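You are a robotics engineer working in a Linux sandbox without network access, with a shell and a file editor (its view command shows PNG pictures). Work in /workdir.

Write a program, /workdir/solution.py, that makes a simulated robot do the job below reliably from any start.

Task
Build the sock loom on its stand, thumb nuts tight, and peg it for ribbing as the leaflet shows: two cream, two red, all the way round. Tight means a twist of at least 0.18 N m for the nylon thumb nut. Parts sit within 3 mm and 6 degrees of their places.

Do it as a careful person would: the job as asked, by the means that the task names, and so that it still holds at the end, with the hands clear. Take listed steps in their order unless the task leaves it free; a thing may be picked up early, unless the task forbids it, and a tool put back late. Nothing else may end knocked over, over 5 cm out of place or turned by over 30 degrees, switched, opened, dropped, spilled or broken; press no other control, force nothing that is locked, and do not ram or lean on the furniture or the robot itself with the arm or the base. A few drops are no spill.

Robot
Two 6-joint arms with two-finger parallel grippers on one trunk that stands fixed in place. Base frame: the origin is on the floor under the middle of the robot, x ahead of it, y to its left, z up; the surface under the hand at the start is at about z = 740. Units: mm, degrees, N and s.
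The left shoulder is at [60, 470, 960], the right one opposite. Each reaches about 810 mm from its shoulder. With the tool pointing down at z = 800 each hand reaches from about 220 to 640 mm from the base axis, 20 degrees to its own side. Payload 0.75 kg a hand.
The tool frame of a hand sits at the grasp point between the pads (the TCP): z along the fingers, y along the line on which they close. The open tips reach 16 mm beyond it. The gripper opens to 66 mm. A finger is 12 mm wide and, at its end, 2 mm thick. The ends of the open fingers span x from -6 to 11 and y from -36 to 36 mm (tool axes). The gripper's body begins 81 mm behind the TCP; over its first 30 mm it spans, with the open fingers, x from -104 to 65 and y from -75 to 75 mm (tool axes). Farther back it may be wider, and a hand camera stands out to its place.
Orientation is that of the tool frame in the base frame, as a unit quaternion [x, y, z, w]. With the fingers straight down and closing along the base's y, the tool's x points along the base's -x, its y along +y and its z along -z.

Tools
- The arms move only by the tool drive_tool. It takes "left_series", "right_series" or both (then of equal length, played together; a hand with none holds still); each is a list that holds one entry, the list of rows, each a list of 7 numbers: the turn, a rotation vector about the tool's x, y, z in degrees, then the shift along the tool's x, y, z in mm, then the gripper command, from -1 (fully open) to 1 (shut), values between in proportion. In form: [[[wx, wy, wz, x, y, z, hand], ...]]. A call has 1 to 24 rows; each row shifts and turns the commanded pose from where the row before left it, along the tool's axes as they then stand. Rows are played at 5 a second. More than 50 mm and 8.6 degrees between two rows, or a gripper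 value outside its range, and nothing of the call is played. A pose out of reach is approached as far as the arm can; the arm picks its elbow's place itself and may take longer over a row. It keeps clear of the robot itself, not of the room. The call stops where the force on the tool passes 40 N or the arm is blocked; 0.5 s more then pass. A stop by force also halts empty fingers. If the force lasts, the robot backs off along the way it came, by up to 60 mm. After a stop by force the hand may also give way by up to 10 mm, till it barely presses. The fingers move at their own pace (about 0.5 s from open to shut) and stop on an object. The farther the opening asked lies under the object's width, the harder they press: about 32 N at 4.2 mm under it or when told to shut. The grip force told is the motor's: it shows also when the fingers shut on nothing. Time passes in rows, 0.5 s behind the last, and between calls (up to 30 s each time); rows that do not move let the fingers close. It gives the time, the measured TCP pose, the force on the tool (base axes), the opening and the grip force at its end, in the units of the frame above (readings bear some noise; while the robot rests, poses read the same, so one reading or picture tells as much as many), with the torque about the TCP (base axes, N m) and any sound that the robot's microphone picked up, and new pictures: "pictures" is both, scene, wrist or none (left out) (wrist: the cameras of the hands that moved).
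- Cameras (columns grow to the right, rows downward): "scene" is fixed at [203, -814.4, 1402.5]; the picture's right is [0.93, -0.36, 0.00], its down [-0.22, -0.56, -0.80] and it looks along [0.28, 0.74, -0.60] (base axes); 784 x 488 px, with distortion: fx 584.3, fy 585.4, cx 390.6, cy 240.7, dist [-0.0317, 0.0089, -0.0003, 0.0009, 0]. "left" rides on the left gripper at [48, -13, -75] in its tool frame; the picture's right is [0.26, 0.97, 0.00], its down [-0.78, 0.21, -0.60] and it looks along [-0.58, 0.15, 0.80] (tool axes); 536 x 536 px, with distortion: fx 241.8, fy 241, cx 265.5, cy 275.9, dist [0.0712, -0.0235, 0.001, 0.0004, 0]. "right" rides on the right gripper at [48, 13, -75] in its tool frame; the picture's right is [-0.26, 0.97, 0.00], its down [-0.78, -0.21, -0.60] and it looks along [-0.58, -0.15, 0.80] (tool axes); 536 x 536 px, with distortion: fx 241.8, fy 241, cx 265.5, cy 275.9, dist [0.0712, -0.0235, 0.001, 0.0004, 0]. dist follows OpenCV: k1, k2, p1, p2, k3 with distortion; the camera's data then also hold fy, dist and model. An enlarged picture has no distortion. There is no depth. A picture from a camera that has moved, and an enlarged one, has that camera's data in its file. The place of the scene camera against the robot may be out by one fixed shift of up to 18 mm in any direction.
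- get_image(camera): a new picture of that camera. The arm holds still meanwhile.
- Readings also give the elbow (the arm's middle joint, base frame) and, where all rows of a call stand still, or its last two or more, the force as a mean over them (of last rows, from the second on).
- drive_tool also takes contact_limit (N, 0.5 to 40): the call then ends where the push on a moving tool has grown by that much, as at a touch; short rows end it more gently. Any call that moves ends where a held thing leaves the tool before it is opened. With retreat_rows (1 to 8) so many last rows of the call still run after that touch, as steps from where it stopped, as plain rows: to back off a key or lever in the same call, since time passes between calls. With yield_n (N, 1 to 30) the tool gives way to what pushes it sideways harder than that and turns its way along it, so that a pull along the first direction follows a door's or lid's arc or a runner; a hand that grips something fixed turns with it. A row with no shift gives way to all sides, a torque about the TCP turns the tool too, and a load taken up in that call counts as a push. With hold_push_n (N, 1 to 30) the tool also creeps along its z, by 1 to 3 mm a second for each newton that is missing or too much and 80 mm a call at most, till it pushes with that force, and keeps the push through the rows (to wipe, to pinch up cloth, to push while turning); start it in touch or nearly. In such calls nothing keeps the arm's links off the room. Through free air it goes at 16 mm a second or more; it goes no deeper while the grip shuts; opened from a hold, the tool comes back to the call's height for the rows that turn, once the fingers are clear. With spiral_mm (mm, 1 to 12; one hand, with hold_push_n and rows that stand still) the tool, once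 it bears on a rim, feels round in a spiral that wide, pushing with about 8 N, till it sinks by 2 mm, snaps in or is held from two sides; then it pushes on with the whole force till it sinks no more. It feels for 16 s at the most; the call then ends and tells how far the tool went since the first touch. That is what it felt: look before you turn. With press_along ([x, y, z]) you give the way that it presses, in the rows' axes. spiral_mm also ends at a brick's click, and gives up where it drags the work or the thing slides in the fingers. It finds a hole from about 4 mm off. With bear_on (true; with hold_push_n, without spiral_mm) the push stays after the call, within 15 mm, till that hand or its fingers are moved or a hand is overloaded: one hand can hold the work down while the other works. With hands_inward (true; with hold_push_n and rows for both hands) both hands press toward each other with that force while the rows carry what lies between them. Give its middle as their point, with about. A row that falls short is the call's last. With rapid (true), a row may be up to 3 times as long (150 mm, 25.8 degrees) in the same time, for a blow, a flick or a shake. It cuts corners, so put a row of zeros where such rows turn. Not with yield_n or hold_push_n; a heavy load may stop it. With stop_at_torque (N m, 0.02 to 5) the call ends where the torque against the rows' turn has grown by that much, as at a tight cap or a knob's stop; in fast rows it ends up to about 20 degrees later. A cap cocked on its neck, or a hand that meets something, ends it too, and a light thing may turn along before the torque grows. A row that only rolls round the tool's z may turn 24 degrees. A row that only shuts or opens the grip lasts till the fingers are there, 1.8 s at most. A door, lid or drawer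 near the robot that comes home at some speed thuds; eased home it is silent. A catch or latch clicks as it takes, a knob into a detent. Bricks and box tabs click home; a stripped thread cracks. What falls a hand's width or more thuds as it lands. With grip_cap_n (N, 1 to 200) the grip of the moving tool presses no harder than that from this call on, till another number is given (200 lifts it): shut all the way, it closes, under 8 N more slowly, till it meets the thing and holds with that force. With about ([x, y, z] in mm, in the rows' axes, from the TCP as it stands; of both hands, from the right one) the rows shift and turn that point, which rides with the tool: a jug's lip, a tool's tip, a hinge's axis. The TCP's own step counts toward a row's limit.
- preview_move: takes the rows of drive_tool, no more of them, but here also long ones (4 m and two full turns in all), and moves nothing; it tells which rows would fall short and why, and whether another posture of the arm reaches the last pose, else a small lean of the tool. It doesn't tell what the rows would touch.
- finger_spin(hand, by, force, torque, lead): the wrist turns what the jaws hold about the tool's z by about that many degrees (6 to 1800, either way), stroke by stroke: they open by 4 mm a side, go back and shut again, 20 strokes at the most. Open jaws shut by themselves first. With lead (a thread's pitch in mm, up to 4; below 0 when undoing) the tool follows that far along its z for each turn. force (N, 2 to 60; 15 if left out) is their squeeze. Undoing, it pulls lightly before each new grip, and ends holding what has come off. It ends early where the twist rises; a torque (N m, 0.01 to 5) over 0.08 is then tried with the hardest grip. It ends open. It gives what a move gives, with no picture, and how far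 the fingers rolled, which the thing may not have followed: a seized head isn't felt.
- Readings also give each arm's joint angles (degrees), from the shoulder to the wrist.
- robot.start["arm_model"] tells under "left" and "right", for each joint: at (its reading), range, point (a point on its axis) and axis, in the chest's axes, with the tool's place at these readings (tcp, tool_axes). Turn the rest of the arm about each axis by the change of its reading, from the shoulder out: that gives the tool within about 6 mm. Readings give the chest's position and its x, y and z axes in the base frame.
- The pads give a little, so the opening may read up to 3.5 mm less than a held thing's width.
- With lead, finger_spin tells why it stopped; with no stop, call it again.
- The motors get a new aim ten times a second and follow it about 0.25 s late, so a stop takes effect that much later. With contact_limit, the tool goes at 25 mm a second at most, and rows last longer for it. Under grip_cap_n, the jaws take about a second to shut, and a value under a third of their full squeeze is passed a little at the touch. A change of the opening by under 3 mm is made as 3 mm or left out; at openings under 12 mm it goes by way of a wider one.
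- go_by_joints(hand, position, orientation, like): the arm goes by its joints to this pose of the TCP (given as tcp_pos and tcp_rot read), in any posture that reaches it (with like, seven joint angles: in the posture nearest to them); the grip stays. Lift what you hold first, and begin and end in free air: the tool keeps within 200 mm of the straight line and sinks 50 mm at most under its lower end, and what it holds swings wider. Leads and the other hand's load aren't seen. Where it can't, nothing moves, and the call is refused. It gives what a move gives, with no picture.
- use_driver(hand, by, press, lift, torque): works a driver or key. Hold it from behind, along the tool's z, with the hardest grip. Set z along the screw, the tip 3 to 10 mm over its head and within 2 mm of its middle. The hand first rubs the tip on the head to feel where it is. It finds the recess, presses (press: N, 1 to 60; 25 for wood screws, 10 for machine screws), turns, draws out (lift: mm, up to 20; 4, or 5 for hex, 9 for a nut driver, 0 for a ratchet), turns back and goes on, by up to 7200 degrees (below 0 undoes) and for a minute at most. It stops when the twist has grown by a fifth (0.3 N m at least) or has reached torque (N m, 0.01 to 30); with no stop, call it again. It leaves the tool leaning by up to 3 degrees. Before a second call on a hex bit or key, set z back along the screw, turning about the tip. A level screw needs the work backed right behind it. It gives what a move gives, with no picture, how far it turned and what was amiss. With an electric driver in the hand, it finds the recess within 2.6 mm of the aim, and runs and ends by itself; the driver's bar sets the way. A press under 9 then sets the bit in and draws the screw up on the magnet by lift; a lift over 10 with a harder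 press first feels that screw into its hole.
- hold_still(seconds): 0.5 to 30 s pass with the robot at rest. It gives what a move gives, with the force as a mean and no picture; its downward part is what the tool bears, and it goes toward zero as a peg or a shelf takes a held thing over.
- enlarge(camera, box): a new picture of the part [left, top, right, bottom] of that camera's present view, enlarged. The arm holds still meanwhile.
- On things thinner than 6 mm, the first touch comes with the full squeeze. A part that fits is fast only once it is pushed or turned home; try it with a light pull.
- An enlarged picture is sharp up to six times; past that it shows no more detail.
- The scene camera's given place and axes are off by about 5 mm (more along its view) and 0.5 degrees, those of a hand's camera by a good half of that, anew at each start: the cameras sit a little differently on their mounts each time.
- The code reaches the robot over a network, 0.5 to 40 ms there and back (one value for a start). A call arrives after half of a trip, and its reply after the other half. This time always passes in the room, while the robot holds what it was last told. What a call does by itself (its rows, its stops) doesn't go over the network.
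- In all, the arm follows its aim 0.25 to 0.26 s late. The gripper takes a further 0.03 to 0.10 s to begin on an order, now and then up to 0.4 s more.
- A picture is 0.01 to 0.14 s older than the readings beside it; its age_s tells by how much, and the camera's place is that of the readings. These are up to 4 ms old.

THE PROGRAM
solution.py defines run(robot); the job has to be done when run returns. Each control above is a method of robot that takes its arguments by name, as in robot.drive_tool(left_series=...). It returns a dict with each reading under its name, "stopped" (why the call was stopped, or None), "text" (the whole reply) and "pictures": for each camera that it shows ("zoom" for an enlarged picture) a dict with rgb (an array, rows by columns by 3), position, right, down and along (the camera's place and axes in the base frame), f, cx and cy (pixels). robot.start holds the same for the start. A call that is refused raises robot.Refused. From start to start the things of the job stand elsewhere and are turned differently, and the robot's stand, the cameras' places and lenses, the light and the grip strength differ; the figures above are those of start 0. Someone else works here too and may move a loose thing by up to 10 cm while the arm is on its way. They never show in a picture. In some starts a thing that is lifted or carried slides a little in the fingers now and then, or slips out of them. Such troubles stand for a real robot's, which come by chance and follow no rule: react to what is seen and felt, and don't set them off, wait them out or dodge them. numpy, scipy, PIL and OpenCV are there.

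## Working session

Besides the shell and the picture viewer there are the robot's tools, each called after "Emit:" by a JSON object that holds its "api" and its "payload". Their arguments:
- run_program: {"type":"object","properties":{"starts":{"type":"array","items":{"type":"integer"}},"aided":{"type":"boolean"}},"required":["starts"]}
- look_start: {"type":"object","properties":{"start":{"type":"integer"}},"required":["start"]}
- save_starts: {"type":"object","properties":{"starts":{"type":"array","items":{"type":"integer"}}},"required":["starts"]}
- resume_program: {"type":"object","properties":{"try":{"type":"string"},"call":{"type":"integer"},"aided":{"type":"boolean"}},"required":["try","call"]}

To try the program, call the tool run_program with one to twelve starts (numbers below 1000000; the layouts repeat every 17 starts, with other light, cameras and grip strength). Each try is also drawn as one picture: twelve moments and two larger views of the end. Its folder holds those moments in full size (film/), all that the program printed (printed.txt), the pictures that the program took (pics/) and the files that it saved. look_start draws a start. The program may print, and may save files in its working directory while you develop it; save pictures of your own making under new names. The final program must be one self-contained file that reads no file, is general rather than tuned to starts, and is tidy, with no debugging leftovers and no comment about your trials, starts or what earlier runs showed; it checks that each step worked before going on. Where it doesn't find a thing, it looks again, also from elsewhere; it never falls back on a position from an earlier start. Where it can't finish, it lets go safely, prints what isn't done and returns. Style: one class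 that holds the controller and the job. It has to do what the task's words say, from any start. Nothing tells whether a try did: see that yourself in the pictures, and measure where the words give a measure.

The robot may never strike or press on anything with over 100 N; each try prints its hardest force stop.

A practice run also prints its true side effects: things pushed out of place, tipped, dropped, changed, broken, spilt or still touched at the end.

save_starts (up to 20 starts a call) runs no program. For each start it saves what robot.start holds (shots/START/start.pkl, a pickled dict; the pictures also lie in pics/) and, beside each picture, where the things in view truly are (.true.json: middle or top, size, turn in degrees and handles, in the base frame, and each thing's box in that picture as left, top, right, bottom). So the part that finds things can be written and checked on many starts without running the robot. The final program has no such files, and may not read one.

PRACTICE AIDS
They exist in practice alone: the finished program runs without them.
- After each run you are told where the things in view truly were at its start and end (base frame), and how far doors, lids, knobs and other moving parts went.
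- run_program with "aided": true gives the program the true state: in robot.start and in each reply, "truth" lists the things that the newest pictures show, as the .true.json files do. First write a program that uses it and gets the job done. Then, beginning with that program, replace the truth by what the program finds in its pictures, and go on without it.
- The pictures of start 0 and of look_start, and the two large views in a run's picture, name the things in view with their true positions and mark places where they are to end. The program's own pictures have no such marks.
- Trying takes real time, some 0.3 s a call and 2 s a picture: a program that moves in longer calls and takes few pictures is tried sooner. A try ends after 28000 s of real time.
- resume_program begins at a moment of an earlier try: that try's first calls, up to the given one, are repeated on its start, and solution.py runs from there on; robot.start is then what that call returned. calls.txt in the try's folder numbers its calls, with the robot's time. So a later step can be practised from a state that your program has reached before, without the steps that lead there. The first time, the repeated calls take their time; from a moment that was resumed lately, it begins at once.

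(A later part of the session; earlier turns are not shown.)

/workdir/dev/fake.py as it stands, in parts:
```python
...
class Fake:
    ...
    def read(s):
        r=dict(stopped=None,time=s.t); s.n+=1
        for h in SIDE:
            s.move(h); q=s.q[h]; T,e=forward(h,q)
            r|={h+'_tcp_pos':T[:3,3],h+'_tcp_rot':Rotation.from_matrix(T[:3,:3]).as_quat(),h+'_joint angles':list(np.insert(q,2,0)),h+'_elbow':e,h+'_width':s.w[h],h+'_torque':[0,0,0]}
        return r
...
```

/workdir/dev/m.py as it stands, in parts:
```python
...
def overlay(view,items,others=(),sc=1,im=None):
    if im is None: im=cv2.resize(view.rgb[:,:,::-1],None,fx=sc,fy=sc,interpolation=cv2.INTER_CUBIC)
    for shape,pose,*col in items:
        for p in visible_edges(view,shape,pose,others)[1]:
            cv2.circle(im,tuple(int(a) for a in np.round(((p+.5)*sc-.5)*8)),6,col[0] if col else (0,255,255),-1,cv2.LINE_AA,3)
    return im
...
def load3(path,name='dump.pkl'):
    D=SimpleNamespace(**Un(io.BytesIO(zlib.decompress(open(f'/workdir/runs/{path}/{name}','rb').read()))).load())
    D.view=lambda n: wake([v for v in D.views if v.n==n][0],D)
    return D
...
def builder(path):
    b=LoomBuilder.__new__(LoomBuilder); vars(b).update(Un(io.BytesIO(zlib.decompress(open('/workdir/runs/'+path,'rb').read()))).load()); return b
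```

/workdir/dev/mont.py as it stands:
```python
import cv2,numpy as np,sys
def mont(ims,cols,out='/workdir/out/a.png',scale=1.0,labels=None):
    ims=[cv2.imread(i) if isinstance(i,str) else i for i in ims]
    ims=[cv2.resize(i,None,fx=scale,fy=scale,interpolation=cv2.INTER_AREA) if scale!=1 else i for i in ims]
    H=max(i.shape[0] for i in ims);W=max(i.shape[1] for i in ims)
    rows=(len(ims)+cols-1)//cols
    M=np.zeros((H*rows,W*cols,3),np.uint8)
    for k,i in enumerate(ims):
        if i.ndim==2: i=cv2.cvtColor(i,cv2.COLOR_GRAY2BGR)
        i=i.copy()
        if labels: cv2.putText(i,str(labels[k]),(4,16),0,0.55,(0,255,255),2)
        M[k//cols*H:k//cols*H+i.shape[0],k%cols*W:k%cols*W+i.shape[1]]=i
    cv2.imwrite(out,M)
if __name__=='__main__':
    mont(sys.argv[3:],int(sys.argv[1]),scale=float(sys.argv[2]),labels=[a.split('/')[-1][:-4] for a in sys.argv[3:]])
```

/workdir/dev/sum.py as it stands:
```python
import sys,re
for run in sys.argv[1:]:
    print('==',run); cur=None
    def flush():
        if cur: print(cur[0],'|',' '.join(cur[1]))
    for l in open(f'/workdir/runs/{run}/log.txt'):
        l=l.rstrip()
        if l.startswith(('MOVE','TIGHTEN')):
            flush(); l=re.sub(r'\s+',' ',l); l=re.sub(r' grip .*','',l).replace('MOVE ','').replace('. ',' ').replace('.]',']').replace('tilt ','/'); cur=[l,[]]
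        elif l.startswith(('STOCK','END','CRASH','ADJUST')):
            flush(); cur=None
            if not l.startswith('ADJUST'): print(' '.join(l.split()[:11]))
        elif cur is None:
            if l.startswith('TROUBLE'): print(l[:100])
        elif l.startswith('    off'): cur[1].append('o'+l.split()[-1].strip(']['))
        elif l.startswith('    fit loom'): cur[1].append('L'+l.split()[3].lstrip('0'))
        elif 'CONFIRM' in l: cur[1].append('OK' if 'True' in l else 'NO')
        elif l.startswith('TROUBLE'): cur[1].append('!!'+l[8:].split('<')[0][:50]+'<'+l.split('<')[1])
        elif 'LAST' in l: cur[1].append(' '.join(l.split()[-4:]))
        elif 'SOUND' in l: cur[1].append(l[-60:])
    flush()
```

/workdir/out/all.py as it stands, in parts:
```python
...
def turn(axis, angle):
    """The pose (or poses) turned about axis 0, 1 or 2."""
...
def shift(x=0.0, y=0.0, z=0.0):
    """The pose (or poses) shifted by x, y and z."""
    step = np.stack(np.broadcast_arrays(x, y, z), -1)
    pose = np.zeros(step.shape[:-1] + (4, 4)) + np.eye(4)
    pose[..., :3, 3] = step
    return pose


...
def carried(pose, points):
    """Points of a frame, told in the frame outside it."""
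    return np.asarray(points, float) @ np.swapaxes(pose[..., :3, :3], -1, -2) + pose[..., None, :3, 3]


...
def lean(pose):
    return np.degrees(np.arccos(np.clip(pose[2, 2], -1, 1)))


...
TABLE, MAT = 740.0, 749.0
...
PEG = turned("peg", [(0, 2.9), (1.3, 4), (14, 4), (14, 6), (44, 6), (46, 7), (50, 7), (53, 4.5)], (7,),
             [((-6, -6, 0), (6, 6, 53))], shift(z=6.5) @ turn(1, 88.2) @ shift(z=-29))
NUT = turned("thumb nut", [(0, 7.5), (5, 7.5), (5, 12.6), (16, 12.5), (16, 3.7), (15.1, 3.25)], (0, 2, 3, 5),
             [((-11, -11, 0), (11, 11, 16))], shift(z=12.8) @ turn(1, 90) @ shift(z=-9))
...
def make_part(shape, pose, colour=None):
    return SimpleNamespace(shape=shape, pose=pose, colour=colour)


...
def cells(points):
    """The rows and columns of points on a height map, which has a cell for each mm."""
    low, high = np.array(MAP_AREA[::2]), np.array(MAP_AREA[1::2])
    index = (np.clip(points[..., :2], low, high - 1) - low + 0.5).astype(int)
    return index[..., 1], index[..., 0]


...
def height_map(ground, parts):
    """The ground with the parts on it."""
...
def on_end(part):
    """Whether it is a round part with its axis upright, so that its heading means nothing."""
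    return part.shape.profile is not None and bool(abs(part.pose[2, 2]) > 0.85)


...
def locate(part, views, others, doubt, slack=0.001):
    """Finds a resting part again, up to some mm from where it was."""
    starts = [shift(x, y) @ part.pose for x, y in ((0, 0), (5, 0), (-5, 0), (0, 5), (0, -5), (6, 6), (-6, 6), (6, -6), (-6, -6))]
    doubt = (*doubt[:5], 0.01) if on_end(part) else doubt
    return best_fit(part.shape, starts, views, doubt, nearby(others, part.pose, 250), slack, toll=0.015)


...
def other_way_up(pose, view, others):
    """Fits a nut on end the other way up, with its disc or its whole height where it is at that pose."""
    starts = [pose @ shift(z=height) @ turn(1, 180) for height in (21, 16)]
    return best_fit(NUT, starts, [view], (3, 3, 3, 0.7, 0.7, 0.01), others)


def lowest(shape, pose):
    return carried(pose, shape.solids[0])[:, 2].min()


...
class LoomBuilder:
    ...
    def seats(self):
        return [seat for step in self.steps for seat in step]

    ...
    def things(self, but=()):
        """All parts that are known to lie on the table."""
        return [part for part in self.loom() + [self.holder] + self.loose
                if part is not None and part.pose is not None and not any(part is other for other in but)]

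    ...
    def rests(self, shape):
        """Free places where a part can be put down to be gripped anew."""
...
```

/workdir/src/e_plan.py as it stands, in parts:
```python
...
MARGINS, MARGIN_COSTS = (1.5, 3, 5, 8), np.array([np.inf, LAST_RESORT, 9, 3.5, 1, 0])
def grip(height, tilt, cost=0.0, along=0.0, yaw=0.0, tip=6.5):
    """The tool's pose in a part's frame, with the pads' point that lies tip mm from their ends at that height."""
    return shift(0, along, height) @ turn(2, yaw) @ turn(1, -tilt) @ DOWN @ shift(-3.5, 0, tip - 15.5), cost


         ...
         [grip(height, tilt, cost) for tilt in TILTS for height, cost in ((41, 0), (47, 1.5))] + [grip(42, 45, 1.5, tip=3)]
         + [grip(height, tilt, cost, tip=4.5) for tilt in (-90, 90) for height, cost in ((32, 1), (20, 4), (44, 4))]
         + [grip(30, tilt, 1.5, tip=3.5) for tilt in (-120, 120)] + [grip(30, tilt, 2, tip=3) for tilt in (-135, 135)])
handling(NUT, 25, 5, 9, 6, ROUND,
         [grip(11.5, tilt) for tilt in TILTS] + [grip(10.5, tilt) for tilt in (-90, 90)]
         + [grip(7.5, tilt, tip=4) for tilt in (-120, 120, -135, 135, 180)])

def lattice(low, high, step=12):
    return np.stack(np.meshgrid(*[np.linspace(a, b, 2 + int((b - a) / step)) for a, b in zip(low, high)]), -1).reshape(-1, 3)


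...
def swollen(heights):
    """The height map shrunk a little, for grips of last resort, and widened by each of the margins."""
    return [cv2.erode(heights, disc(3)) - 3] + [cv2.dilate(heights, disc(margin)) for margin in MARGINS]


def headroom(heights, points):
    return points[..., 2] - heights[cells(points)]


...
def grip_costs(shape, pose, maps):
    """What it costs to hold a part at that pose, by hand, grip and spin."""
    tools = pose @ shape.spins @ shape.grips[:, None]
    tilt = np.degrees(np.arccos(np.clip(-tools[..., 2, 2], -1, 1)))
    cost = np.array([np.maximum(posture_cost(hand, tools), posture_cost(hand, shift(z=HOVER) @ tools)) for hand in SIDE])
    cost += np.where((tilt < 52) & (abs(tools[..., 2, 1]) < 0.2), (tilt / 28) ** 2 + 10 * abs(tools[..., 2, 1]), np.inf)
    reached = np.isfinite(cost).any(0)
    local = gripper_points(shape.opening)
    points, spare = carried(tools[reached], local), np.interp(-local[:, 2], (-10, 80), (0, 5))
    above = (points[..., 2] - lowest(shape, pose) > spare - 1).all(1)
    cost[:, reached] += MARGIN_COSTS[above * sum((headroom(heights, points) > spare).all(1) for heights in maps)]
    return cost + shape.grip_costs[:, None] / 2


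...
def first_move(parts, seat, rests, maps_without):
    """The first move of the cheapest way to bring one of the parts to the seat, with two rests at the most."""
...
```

```bash
cd /workdir; python3 - <<'EOF'
def sub(path, old, new, count=1):
    s=open(path).read()
    assert s.count(old)==count, (path, old, s.count(old))
    open(path,'w').write(s.replace(old,new))
sub('src/e_plan.py','''         + [grip(height, tilt, cost, tip=4.5) for tilt in (-90, 90) for height, cost in ((32, 1), (20, 4), (44, 4))]
         + [grip(30, tilt, 1.5, tip=3.5) for tilt in (-120, 120)] + [grip(30, tilt, 2, tip=3) for tilt in (-135, 135)])
''','''         + [grip(height, sign * tilt, cost + abs(tilt - 90) / 45, tip=4.5 - abs(tilt - 90) / 30)
            for tilt in range(60, 136, 15) for sign in (1, -1) for height, cost in ((31, 1), (20, 4), (43, 4))])
''')
sub('src/e_plan.py','''[grip(10.5, tilt) for tilt in (-90, 90)]
''','''[grip(10.5, sign * tilt) for tilt in (65, 90) for sign in (1, -1)]
''')
sub('src/e_plan.py','(abs(tools[..., 2, 1]) < 0.2)','(abs(tools[..., 2, 1]) < 0.38)')
sub('src/e_plan.py','''    above = (points[..., 2] - lowest(shape, pose) > spare - 1).all(1)
    cost[:, reached] += MARGIN_COSTS[above * sum((headroom(heights, points) > spare).all(1) for heights in maps)]
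''','''    margins = sum((headroom(heights, points) > spare).all(1) for heights in maps)
    over_floor = (points[..., 2] - spare).min(1) - lowest(shape, pose)
    cost[:, reached] += MARGIN_COSTS[np.select([over_floor > -1, over_floor > -3], [margins, margins > 0])]
''')
EOF
cat > dev/j6.py <<'EOF'
exec(open('/workdir/dev/m.py').read())
import os,re
rng=np.random.default_rng(1); res=[]
for run in sys.argv[1:]:
    L=open(f'/workdir/runs/{run}/log.txt').read(); m=re.search(r'MOVE n=(\d+) t=\d+ peg',L)
    if not m: continue
    for k in range(12):
        b=builder(f'{run}/ck{m[1]}.pkl'); pegs=[p for p in b.loose if p.shape is PEG and lowest(PEG,p.pose)<MAT+3 and on_end(p)]
        p=pegs[rng.integers(len(pegs))]
        b.loose=[q for q in b.loose if q is p or not((p.colour=='red' and q.colour=='pale') or (q.colour==p.colour and rng.random()<.5))]
        H=height_map(b.ground,b.things(but=[p]))
        for _ in range(50):
            a=rng.uniform(0,360); spot=shift(*p.pose[:2,3])@turn(2,a)@shift(rng.uniform(15,40),rng.normal(0,10))
            pose=spot@PEG.lying; h=H[cells(carried(pose,lattice(*PEG.boxes[0],4)))]
            if np.ptp(h)<2 and h.max()<MAT+5: break
        else: continue
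        p.pose=shift(z=h.max())@pose
        seat=[s for s in b.seats() if s.shape is PEG][rng.integers(6)]
        t=time.time(); mv=first_move([p],seat,b.rests(PEG),b.maps_without); t=time.time()-t
        free=grip_costs(PEG,p.pose,swollen(height_map(b.ground,[q for q in b.things(but=[p]) if q.shape is not PEG]))).min()
        res.append((mv.cost,t))
        if mv.cost>60: print(run,p.colour,p.pose[:3,3].round(),round(a),round(mv.cost,1),'free',round(free,1),flush=True)
R=np.array(res); print(len(R),'inf',np.isinf(R[:,0]).mean(),'last',((R[:,0]>60)&np.isfinite(R[:,0])).mean(),'t',R[:,1].mean(),R[:,1].max())
EOF
(python3 dev/j6.py 023_start34 023_start35 023_start38 023_start39 023_start42 023_start45 023_start50 024_start49 > out/j1a.txt 2>&1 &) ; timeout 560 python3 dev/j6.py 025_start53 025_start54 025_start58 025_start64 025_start63 025_start61 024_start40 024_start43 024_start48; cat out/j1a.txt
```

```text
025_start53 red [ 655. -144.  754.] 298 inf free inf
025_start53 red [ 515. -132.  754.] 163 95.4 free 61.6
025_start53 red [ 655. -156.  754.] 135 102.3 free 70.5
025_start53 pale [ 704. -256.  745.] 88 inf free inf
025_start53 red [ 660. -158.  754.] 73 inf free inf
025_start54 red [ 630. -246.  745.] 283 96.1 free 64.9
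025_start58 red [ 469. -123.  753.] 256 94.7 free 64.3
025_start64 pale [ 657. -124.  754.] 150 103.1 free 70.9
025_start64 red [470. -85. 754.] 152 92.2 free 62.6
025_start64 red [472. -68. 754.] 194 77.8 free 60.8
025_start63 red [ 410. -229.  754.] 279 97.3 free 66.3
025_start63 pale [ 639. -345.  754.] 286 97.8 free 4.6
025_start63 pale [ 475. -167.  754.] 333 91.3 free 61.0
024_start40 pale [ 366. -187.  754.] 77 inf free inf
024_start40 pale [ 442. -386.  754.] 7 94.2 free 1.9
024_start40 pale [ 429. -380.  754.] 177 inf free inf
024_start40 red [ 428. -122.  754.] 335 96.4 free 63.6
024_start48 pale [426. -74. 754.] 26 99.8 free 4.9
108 inf 0.046296296296296294 last 0.12037037037037036 t 2.726369063059489 5.217062473297119
023_start34 pale [ 533. -172.  754.] 186 94.5 free 62.2
023_start34 pale [ 663. -181.  754.] 99 inf free inf
023_start34 red [ 670. -203.  754.] 261 81.9 free 66.1
023_start39 red [ 637. -314.  745.] 273 inf free inf
023_start39 pale [ 479. -327.  754.] 98 92.3 free 61.2
023_start42 red [ 483. -294.  754.] 160 61.2 free 2.4
023_start42 pale [396. -11. 754.] 333 91.2 free 61.5
023_start45 red [ 387. -166.  754.] 17 92.0 free 62.7
023_start45 red [ 387. -167.  754.] 20 92.0 free 62.7
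023_start45 red [ 393. -163.  754.] 342 90.5 free 61.0
023_start45 red [ 399. -163.  754.] 218 95.5 free 64.2
023_start50 red [ 426. -241.  754.] 19 91.4 free 61.0
023_start50 red [ 418. -241.  754.] 272 inf free inf
024_start49 pale [ 427. -429.  754.] 175 96.9 free 65.2
```

```bash
cd /workdir; python3 dev/sum.py 025_start54 025_start58 025_start64 025_start63 025_start61 | grep -E "==|!!|TROUBLE|STOCK|rest|\| $|NO|L9|L1|L8|(o[0-9.-]* .*){4}" | cut -c1-220
```

```text
== 025_start54
STOCK n=86 t=107 cpu=62 .. .. .... ...... ...... stan(434,19,748) 0.1
n=86 t=107 cros(344,226,750) -> seat [434 89 766] left 9.1 /0 0 | L.80/326 o4.6 o5.8 o3.1 o2.4 o2.3 o1.9 L.92/261 OK
n=389 t=571 thum(669,423,739) -> seat [469 -57 798] left 13.1 /30 30 | 
n=761 t=1089 thum(668,424,761)L180 -> rest [ 302 -151 762] left 39.4 /45 45 | 
n=764 t=1096 thum(669,423,740) -> seat [396 -55 797] left 10.3 /15 15 | 
n=766 t=1101 thum(668,424,761)L180 -> rest [ 302 -151 762] left 39.4 /45 45 | 
n=768 t=1108 thum(671,422,739)L10 -> seat [396 -55 797] left 10.8 /25 15 | 
n=770 t=1114 thum(669,424,760)L180 -> rest [ 302 -151 762] left 39.3 /45 45 | 
n=772 t=1122 thum(669,423,740) -> seat [396 -55 797] left 10.3 /15 15 | 
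n=774 t=1128 thum(668,424,761)L180 -> rest [ 302 -151 762] left 39.3 /45 45 | 
n=776 t=1134 thum(669,423,740) -> seat [396 -55 797] left 10.3 /15 15 | 
n=778 t=1140 thum(668,424,761)L180 -> rest [ 302 -151 762] left 39.3 /45 45 | 
n=780 t=1146 thum(669,423,740) -> seat [396 -55 797] left 10.3 /15 15 | 
n=782 t=1152 thum(668,424,761)L180 -> rest [ 302 -151 762] left 39.3 /45 45 | 
n=784 t=1158 thum(669,423,740) -> seat [396 -55 797] left 10.3 /16 15 | 
n=786 t=1164 thum(668,424,761)L180 -> rest [ 302 -151 762] left 39.3 /45 45 | 
n=788 t=1170 thum(668,423,740) -> seat [396 -55 797] left 10.2 /15 15 | 
n=790 t=1175 thum(668,424,760)L180 -> rest [ 302 -151 762] left 39.3 /45 45 | 
n=792 t=1182 thum(669,423,740) -> seat [396 -55 797] left 10.3 /15 15 | 
n=794 t=1187 thum(668,424,761)L180 -> rest [ 302 -151 762] left 39.3 /45 45 | 
n=796 t=1194 thum(672,423,740)L12 -> seat [396 -55 797] left 10.9 /27 15 | 
n=798 t=1200 thum(668,424,761)L180 -> rest [ 302 -151 762] left 39.3 /45 45 | 
n=800 t=1207 thum(669,423,740) -> seat [396 -55 797] left 10.3 /15 15 | 
n=802 t=1213 thum(668,424,761)L180 -> rest [ 302 -151 762] left 39.3 /45 45 | 
n=804 t=1219 thum(670,423,739)L7 -> seat [396 -55 797] left 10.8 /22 15 | 
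n=806 t=1226 thum(668,423,761)L177 -> rest [ 302 -151 762] left 39.8 /48 45 | 
n=809 t=1234 thum(669,423,740) -> seat [396 -55 797] left 10.6 /15 15 | 
n=811 t=1239 thum(668,424,760)L180 -> rest [ 302 -151 762] left 39.3 /45 45 | 
n=826 t=1267 thum(302,-151,762)L90 -> seat [396 -55 797] right 19.1 /46 45 | L.80/704 L.73/309 L.80/271 o5.9 L.74/222 OK
STOCK n=1326 t=1929 cpu=23 xx xx TTTT xxxxxx xxxxxx stan(431,21,749) 0.4
== 025_start58
STOCK n=86 t=107 cpu=55 .. .. .... ...... ...... stan(431,72,748) 0.2
n=86 t=107 cros(308,363,750) -> seat [431 142 766] left 8.9 /0 0 | !!stopped in row 6 (left hand): the held thing left < play  L.86/2587
STOCK n=148 t=191 cpu=18 .. .. .... ...... ...... stan(431,72,748) 0.2
n=174 t=244 cros(475,365,749) -> seat [431 2 766] left 9.9 /15 15 | !!the cross bar is not where it was < approach  L.86/7815
STOCK n=232 t=287 cpu=25 x. .. .... ...... ...... stan(431,72,748) 0.2
n=232 t=287 cros(510,294,749) -> seat [431 2 766] left 9.8 /15 15 | L.95/218 L.92/417 o3.7 o3. o o1.6 L.88/320 OK
n=1088 t=1475 peg(478,-334,748) -> rest [ 392 -113 755] right 21.3 /0 0 | o o-0.6
STOCK n=1400 t=1881 cpu=25 xx xx TTTT xxxxxx xxxxxx stan(430,71,748) 1.4
== 025_start64
STOCK n=86 t=110 cpu=75 .. .. .... ...... ...... stan(484,69,749) -0.2
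n=110 t=172 cros(334,393,750) -> seat [483 -1 767] left 13.2 /30 30 | L.84/174 L.91/440 o2.5 o1.5 o1.4 o1.3 L.86/273 OK
n=136 t=215 rail(564,-206,749) -> rest [356 -40 749] right 20.7 /1 0 | 
n=155 t=248 rail(356,-40,749) -> seat [520 68 777] left 10.2 /15 15 | L.86/265 L.83/196 o24.8 L.85/224 o22.6 o16.3 o0.6 L.85/267 OK
TIGHTEN n=662 t=932 [448 141 797] | L.82/522 OK 12 26 43 49 !!no thumb nut is to be seen < choose  L.79/4486
STOCK n=874 t=1198 cpu=17 xx xx TTT. ...... ...... stan(480,64,749) -3.0
n=874 t=1198 thum(692,430,740) -> seat [440 -10 797] left 12.3 /30 30 | 
n=877 t=1221 thum(688,430,743)L14 -> seat [440 -10 797] left 13.4 /16 30 | L.88/561 L.83/337 L.87/308 o6.3 L.85/333 OK
n=1110 t=1536 peg(435,-392,740) -> rest [ 445 -116 755] right 25.3 /0 0 | o4.8 o-0.7
n=1229 t=1699 peg(562,-339,749) -> seat [443 97 784] right 16.8 /30 30 | L.85/424 L.81/338 o9.2 L.78/330 o12.7 L.78/322 o L.80/313 o2.9 o0.2 L.75/371 OK
STOCK n=1457 t=1980 cpu=29 xx xx TTTT xxxxxx xxxxxx stan(475,58,749) -4.7
== 025_start63
STOCK n=86 t=106 cpu=39 .. .. .... ...... ...... stan(486,-34,749) -0.3
n=86 t=106 cros(373,205,750) -> seat [486 36 767] left 9.5 /15 15 | !!the cross bar is not where it was < approach  L.85/2558
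STOCK n=144 t=183 cpu=18 .. .. .... ...... ...... stan(486,-34,749) -0.5
n=169 t=234 cros(603,247,749) -> rest [358 120 749] left 22.7 /15 15 | 
n=233 t=324 rail(621,-215,748) -> rest [ 358 -160 750] right 117.8 /15 15 | 
n=502 t=674 thum(483,335,749) -> rest [358 40 750] left 17.1 /0 0 | 
n=1109 t=1506 peg(674,-341,749) -> seat [518 -2 784] right 13.8 /30 30 | !!the peg is not where it was < approach  L.76/10258
STOCK n=1168 t=1555 cpu=52 xx xx TTTT x..... ...... stan(481,-37,749) -2.4
n=1255 t=1696 peg(681,-332,745)L88 -> rest [353 51 755] right 44.2 /47 47 | 
n=1271 t=1725 peg(353,51,755)L88 -> seat [446 1 784] left 17.8 /43 45 | L.83/556 L.87/499 o5.9 o0.6 L.88/485 OK
n=1387 t=1884 pegR(503,-449,749) -> seat [444 -47 784] right 9.0 /15 15 | L.86/427 o10.9 o10.7 L.85/305 o5.8 o-0.3 L.82/414 OK
STOCK n=1495 t=1997 cpu=28 xx xx TTTT xxxxxx xxxxxx stan(481,-37,749) -2.2
== 025_start61
STOCK n=86 t=107 cpu=65 .. .. .... ...... ...... stan(434,18,748) -0.1
n=86 t=107 cros(334,288,749) -> seat [434 88 766] left 9.4 /0 0 | L.72/287 o5.4 o2.4 o2.2 o o1.9 L.86/252 OK
n=118 t=182 cros(448,208,749) -> seat [434 -52 766] left 15.9 /30 30 | L.78/148 L.88/641 o5.3 o o1.9 o1.9 o1.7 L.69/230 OK
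n=740 t=1038 thum(631,383,752)L90 -> rest [ 306 -111 761] left 34.7 /30 30 | 
n=756 t=1065 thum(306,-111,761)L90 -> seat [399 -59 797] right 19.2 /46 45 | L.87/795 L.82/530 L.81/362 o L.85/233 OK
n=1027 t=1438 peg(474,-355,748) -> seat [398 32 783] right 8.7 /15 15 | L.79/595 L.82/465 o5.4 o1.9 o1.7 o1.3 L.83/587 OK
n=1051 t=1470 peg(377,-443,748) -> seat [399 57 783] right 11.4 /15 15 | 
n=1188 t=1650 pegR(405,-389,748) -> seat [399 -15 782] right 8.8 /0 0 | L.61/505 o5.8 o2.3 o1.9 o1.6 L.74/277 OK L.64/3852
STOCK n=1266 t=1724 cpu=35 xx xx TTTT xxxxxx xxxxxx stan(433,20,748) -0.3
```

```bash
cd /workdir; cat > dev/j7.py <<'EOF'
exec(open('/workdir/dev/m.py').read())
D=load3('025_start54'); ims=[];labs=[]
for n in (392,764,766,768,770,806,809,811,813):
    fs=[f for f in D.fits if f[0]==n]
    if not fs: continue
    v=D.view(n); f=fs[0]
    a=locate(make_part(NUT,f[2],'pale'),[v],f[4],(4,4,2.5,.7,.7,5)); b=other_way_up(a.pose,v,f[4])
    print(n,round(lean(f[2])),f[2][:3,3].round(1),'|',round(a.share,2),a.count,a.pose[:3,3].round(1),round(lean(a.pose)),'|',round(b.share,2),b.count,b.pose[:3,3].round(1),round(lean(b.pose)))
    if n in (764,766,770,813): ims+=[v.rgb[:,:,::-1].copy(),overlay(v,[(NUT,a.pose)]),overlay(v,[(NUT,b.pose,(255,0,255))])]; labs+=[n]*3
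mont([im[120:420,120:420] for im in ims],6,scale=.75,labels=labs)
EOF
python3 dev/j7.py; grep -n -A12 "MOVE n=764" runs/025_start54/log.txt | cut -c1-150
```

```text
764 180 [668.  423.7 761. ] | 0.69 55 [668.8 423.  759.9] 180 | 0.91 68 [668.7 423.2 739.6] 1
766 1 [668.7 423.2 739.6] | 0.62 50 [668.6 423.9 739.3] 1 | 0.84 70 [668.4 423.8 760.5] 180
768 180 [668.4 423.8 760.5] | 0.69 55 [668.7 422.6 760.1] 179 | 0.71 53 [668.5 422.8 743.9] 1
770 10 [671.1 422.2 739.2] | 0.69 53 [668.8 423.6 741.8] 9 | 0.62 50 [664.5 423.9 762. ] 170
806 7 [670.3 422.9 739. ] | 0.58 44 [668.9 423.9 740.7] 7 | 0.71 58 [664.5 422.6 762.4] 171
809 177 [667.6 423.2 761. ] | 0.68 54 [668.8 422.7 760. ] 177 | 0.86 64 [668.9 423.5 739.8] 2
811 2 [669.  423.5 739.7] | 0.65 51 [668.5 423.9 739.4] 1 | 0.89 73 [668.3 423.7 760.5] 180
813 180 [668.3 423.7 760.5] | 0.76 61 [668.7 422.8 759.7] 180 | 0.91 67 [668.6 422.8 739.5] 1
325:MOVE n=764 t=1096 thum(669,423,740) -> seat [396. -55. 797.] left 10.3 tilt 15 15 grip [ 1. -0. 21.]
326-    fit thumb nut v766 0.62/50 [-0.1  0.7 -0.3 -0.4  0.1  0. ]
327-    fit thumb nut v766 0.84/70 [-0.1  0.   0.2 -0.3  0.3  0. ]
328-MOVE n=766 t=1101 thum(668,424,761)L180 -> rest [ 302. -151.  762.] left 39.4 tilt 45 45 grip [ 8. -7.  2.]
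329-    fit thumb nut v768 0.69/55 [ 0.4 -1.1 -0.4  0.3  0.3 -0. ]
330-    fit thumb nut v768 0.72/54 [-0.1 -0.   4.7 -0.   0.2  0. ]
331-    fit thumb nut v768 0.75/58 [-0.  -1.6 -1.3  5.3 -5.2  0.7]
332-    fit thumb nut v768 0.93/64 [ 2.8 -1.6 -5.3 -2.1 -9.5 -1.2]
333-MOVE n=768 t=1108 thum(671,422,739)L10 -> seat [396. -55. 797.] left 10.8 tilt 25 15 grip [ 1. -0. 21.]
334-    fit thumb nut v770 0.61/47 [-2.3  1.4  2.7  0.3  0.4  0. ]
335-    fit thumb nut v770 0.64/52 [-0.9 -0.2 -0.6  1.1 -0.8 -0. ]
336-    fit thumb nut v770 0.75/50 [ -1.2   1.2   5.6  -1.  -19.5   0.3]
337-    fit thumb nut v770 0.88/73 [0.  1.1 5.1 1.9 9.5 0. ]
```

View /workdir/out/a.png

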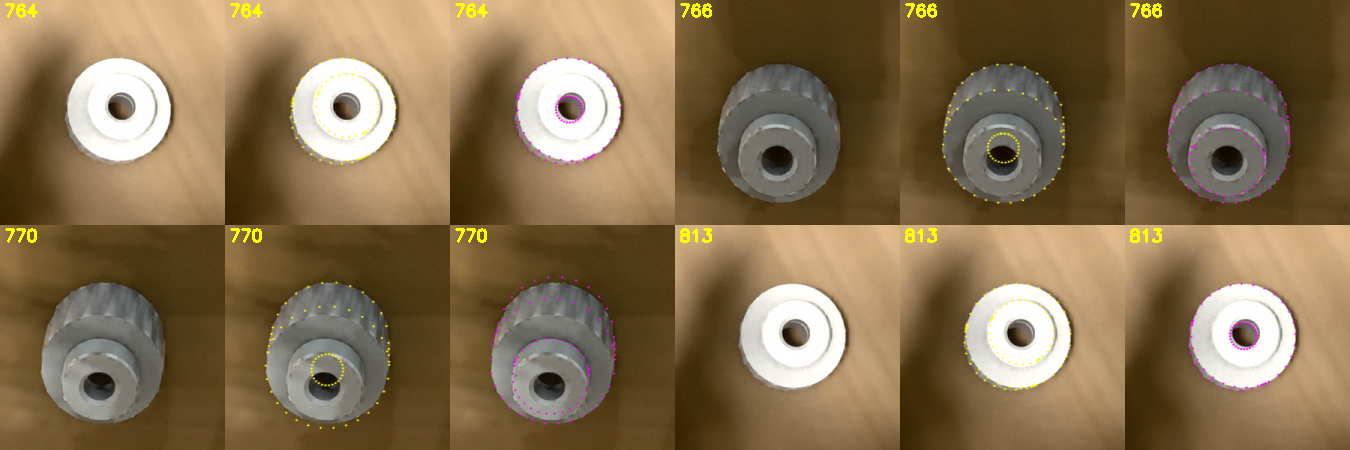

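```bash
cd /workdir; python3 dev/sum.py 025_start63 | cut -c1-150 | sed -n 5,22p; grep -A22 "MOVE n=233" runs/025_start63/log.txt | cut -c1-140; grep STOCK runs/025_start63/log.txt | cut -c1-520; ls runs/025_start63/film | head -20; cat > dev/j8.py <<'EOF'
exec(open('/workdir/dev/m.py').read())
D=load3('025_start63'); ns=[v.n for v in D.views if 200<v.n<250 or 1108<v.n<1118]; print(ns)
mont([D.view(n).rgb[:,:,::-1].copy() for n in ns],5,scale=.5,labels=ns)
EOF
python3 dev/j8.py
```

```text
n=144 t=183 cros(415,159,750) -> seat [486 36 767] left 9.5 /15 15 | L.85/324 o o0.6 OK
n=169 t=234 cros(603,247,749) -> rest [358 120 749] left 22.7 /15 15 | 
n=184 t=257 cros(358,120,749) -> seat [ 485 -104 767] right 13.0 /30 30 | L.85/380 o0.9 o0.3 OK
n=210 t=295 rail(565,-309,748) -> seat [523 -33 777] right 14.6 /15 15 | L.82/393 L.88/323 o18.7 o0.6 L.81/645 OK
n=233 t=324 rail(621,-215,748) -> rest [ 358 -160 750] right 117.8 /15 15 | 
n=250 t=353 rail(358,-160,750) -> seat [450 -34 778] right 9.9 /0 0 | L.81/374 L.86/372 o22.1 o0.2 L.84/719 OK
n=273 t=381 thum(602,374,749) -> seat [522 42 798] left 11.2 /30 30 | L.86/446 L.81/298 L.78/361 o6.3 L.83/578 OK
TIGHTEN n=296 t=412 [523 42 797] | L.69/431 OK 15 25 44 44
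n=502 t=674 thum(483,335,749) -> rest [358 40 750] left 17.1 /0 0 | 
n=517 t=697 thum(358,40,750) -> seat [ 521 -110 798] right 9.1 /15 15 | L.68/489 L.68/361 L.88/220 o6.7 L.86/275 OK
TIGHTEN n=543 t=733 [ 522 -109 798] | L.66/324 OK 25 19 35 52
n=725 t=973 thum(591,326,749) -> seat [451 41 796] left 9.2 /15 15 | L.75/523 L.78/372 L.76/410 o6.7 L.84/621 OK
TIGHTEN n=748 t=1006 [452 42 798] | L.79/494 OK 10 24 37 43
n=906 t=1221 thum(414,365,749) -> seat [ 444 -108 797] left 18.4 /45 45 | L.79/492 L.69/302 L.73/256 o6.1 L.68/158 OK
TIGHTEN n=931 t=1260 [ 445 -109 798] | L.81/462 OK 13 23 50 53
n=1088 t=1478 peg(610,-381,749) -> seat [518 -27 783] right 10.4 /30 30 | L.82/405 L.88/369 o5.5 o0.2 L.90/331 OK
n=1109 t=1506 peg(674,-341,749) -> seat [518 -2 784] right 13.8 /30 30 | !!the peg is not where it was < approach  L.76/10258
STOCK n=1168 t=1555 cpu=52 xx xx TTTT x..... ...... stan(481,-37,749) -2.4
MOVE n=233 t=324 rail(621,-215,748) -> rest [ 358. -160.  750.] right 117.8 tilt 15 15 grip [  -0. -102.   19.]
  anchor 234 right [ 0.   1.4  1.  -0.2 -0.6 -0. ] None
    fit rail v236 0.94/194 [ 0.4 -0.5  0.6  0.1 -0.2  0. ]
  237 slide z=805.9 F [2. 0. 2.] w 31.4 [-2.   1.  -0.8 -0.1  0.5 -0.1]
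  238 slide z=789.8 F [2. 0. 3.] w 31.4 [-0.3  0.2  1.1 -0.   0.1 -0.1]
  239 slide z=764.4 F [-6. -1.  2.] w 31.4 [-1.6  0.1 -2.2  0.1  0.3  0.1]
  240 slide z=767.6 F [-8. -1. -2.] w 31.4 [ 0.6  0.5  1.   0.2 -0.2  0.3]
  242 slide z=825.1 F [ 2.  0. -6.] w 21.5 [-0.9 -1.1 -2.6 -0.3  0.  -0.1]
    fit held rail v245 0.92/94 [-0.3  0.4 -0.1  0.6  0.7  0.1]
    held 1 [-0.3  0.4 -0.2  0.8  0.9  0.3]
    aimed 3
  246 slide z=779.6 F [-2. -4.  3.] w 21.5 [ 1.7 -0.2 -0.1  0.1  0.1 -0.2]
  247 slide z=769.3 F [ -7. -11.   5.] w 21.5 [ 0.5  0.1  1.6  0.1  0.1 -0.2]
  250 slide z=829.7 F [ 1.  2. -6.] w 32.6 [ 0.7  0.6 -0.3  0.1 -0.3 -0.2]
MOVE n=250 t=353 rail(358,-160,750) -> seat [450. -34. 778.] right 9.9 tilt 0 0 grip [  0. -12.  20.]
  anchor 251 right [-0.   1.3  0.4  0.1 -0.1 -0.1] None
    fit rail v254 0.97/287 [ 0.7  0.8  0.3 -0.1  0.1 -0. ]
  255 slide z=806.9 F [-4. -3.  2.] w 31.8 [-1.8 -1.1 -3.  -0.3  0.4  0. ]
  256 slide z=791.8 F [1. 2. 2.] w 31.8 [ 0.5  1.  -0.1  0.1 -0.   0. ]
  257 slide z=770.6 F [1. 1. 3.] w 31.8 [ 0.9  0.   0.8 -0.  -0.2  0.1]
  259 slide z=830.6 F [-0. -0. -5.] w 21.5 [ 0.3 -0.4  0.3 -0.2  0.1 -0.1]
    fit held rail v261 0.95/243 [-1.2  0.4  1.1  0.3 -0.6  0.2]
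    held 1 [-1.2  0.4  1.1  0.3 -0.6  0.2]
STOCK n=86 t=106 cpu=39 .. .. .... ...... ...... stan(486,-34,749) -0.3 peg (465,-309,749) 20 rail(565,-309,748) rail(622,-216,748) cros(373,205,750) cros(603,247,749) pegR(503,-449,749) pegR(566,-447,749) pegR(532,-204,749) pegR(530,-417,749) pegR(416,-235,749) pegR(529,-298,749) peg(434,-492,740) peg(470,-441,749) peg(483,-181,749) peg(610,-381,749) peg(675,-341,749) peg(519,-241,749) thum(483,335,749) thum(414,365,749) thum(591,326,749) thum(600,374,749)
STOCK n=144 t=183 cpu=18 .. .. .... ...... ...... stan(486,-34,749) -0.5 peg (465,-309,749) 20 rail(565,-309,748) rail(621,-215,748) cros(415,159,750) cros(603,247,749) pegR(416,-236,749) pegR(533,-203,749) pegR(529,-298,749) pegR(503,-449,749) pegR(565,-447,749) pegR(530,-417,749) peg(482,-181,749) peg(434,-492,740) peg(519,-241,749) peg(470,-441,749) peg(610,-381,749) peg(674,-341,749) thum(483,335,749) thum(414,365,749) thum(591,326,749) thum(602,374,749)
STOCK n=1168 t=1555 cpu=52 xx xx TTTT x..... ...... stan(481,-37,749) -2.4 peg (465,-309,749) 11 pegR(503,-449,749) pegR(531,-418,749) pegR(566,-447,749) pegR(529,-298,749) pegR(531,-204,749) pegR(416,-236,749) peg(434,-492,740) peg(470,-441,749) peg(482,-181,749) peg(681,-332,745)L88 peg(519,-241,749)
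STOCK n=1495 t=1997 cpu=28 xx xx TTTT xxxxxx xxxxxx stan(481,-37,749) -2.2 peg (465,-309,749) 0
00_0s.png
01_60s.png
02_139s.png
03_204s.png
04_316s.png
05_485s.png
06_744s.png
07_964s.png
08_1188s.png
09_1388s.png
10_1707s.png
11_2027s.png
[210, 213, 221, 223, 233, 236, 245, 1109, 1112, 1114]
```

View /workdir/out/a.png

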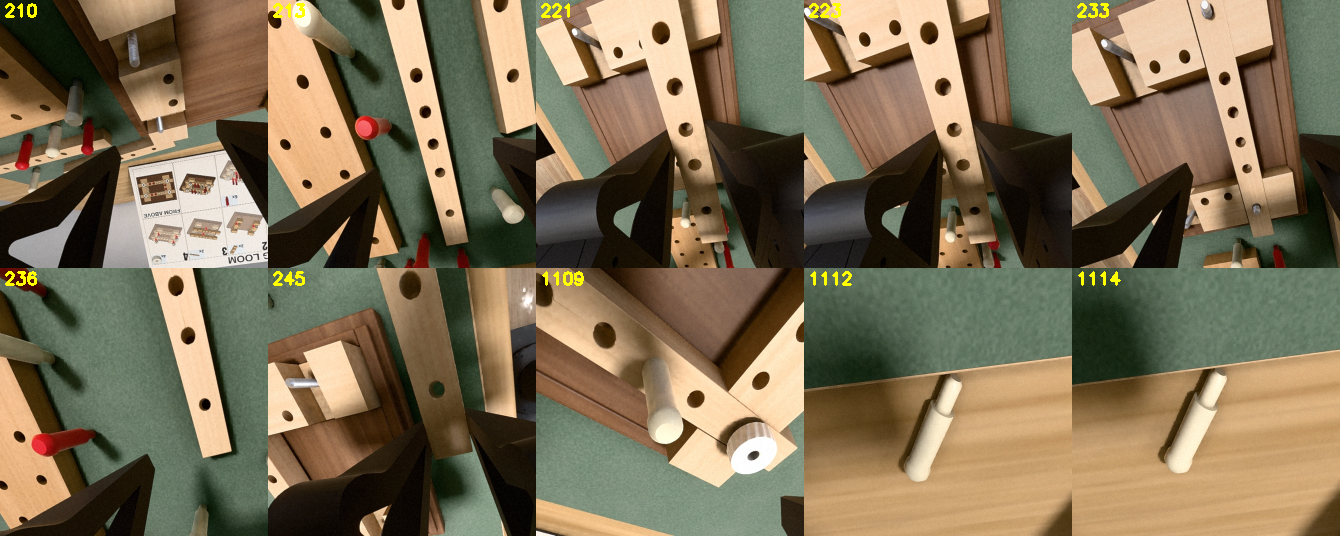

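```bash
cd /workdir; python3 -c "
import cv2,numpy as np
ims=[cv2.imread('runs/025_start63/film/'+n) for n in ('03_204s.png','04_316s.png','05_485s.png','09_1388s.png')]
print(ims[0].shape)
h,w=ims[0].shape[:2]
cv2.imwrite('out/b.png',np.hstack([cv2.resize(i[int(h*.1):int(h*.6),int(w*.5):int(w*.9)],(340,264)) for i in ims]))"
```

```text
(400, 640, 3)
```

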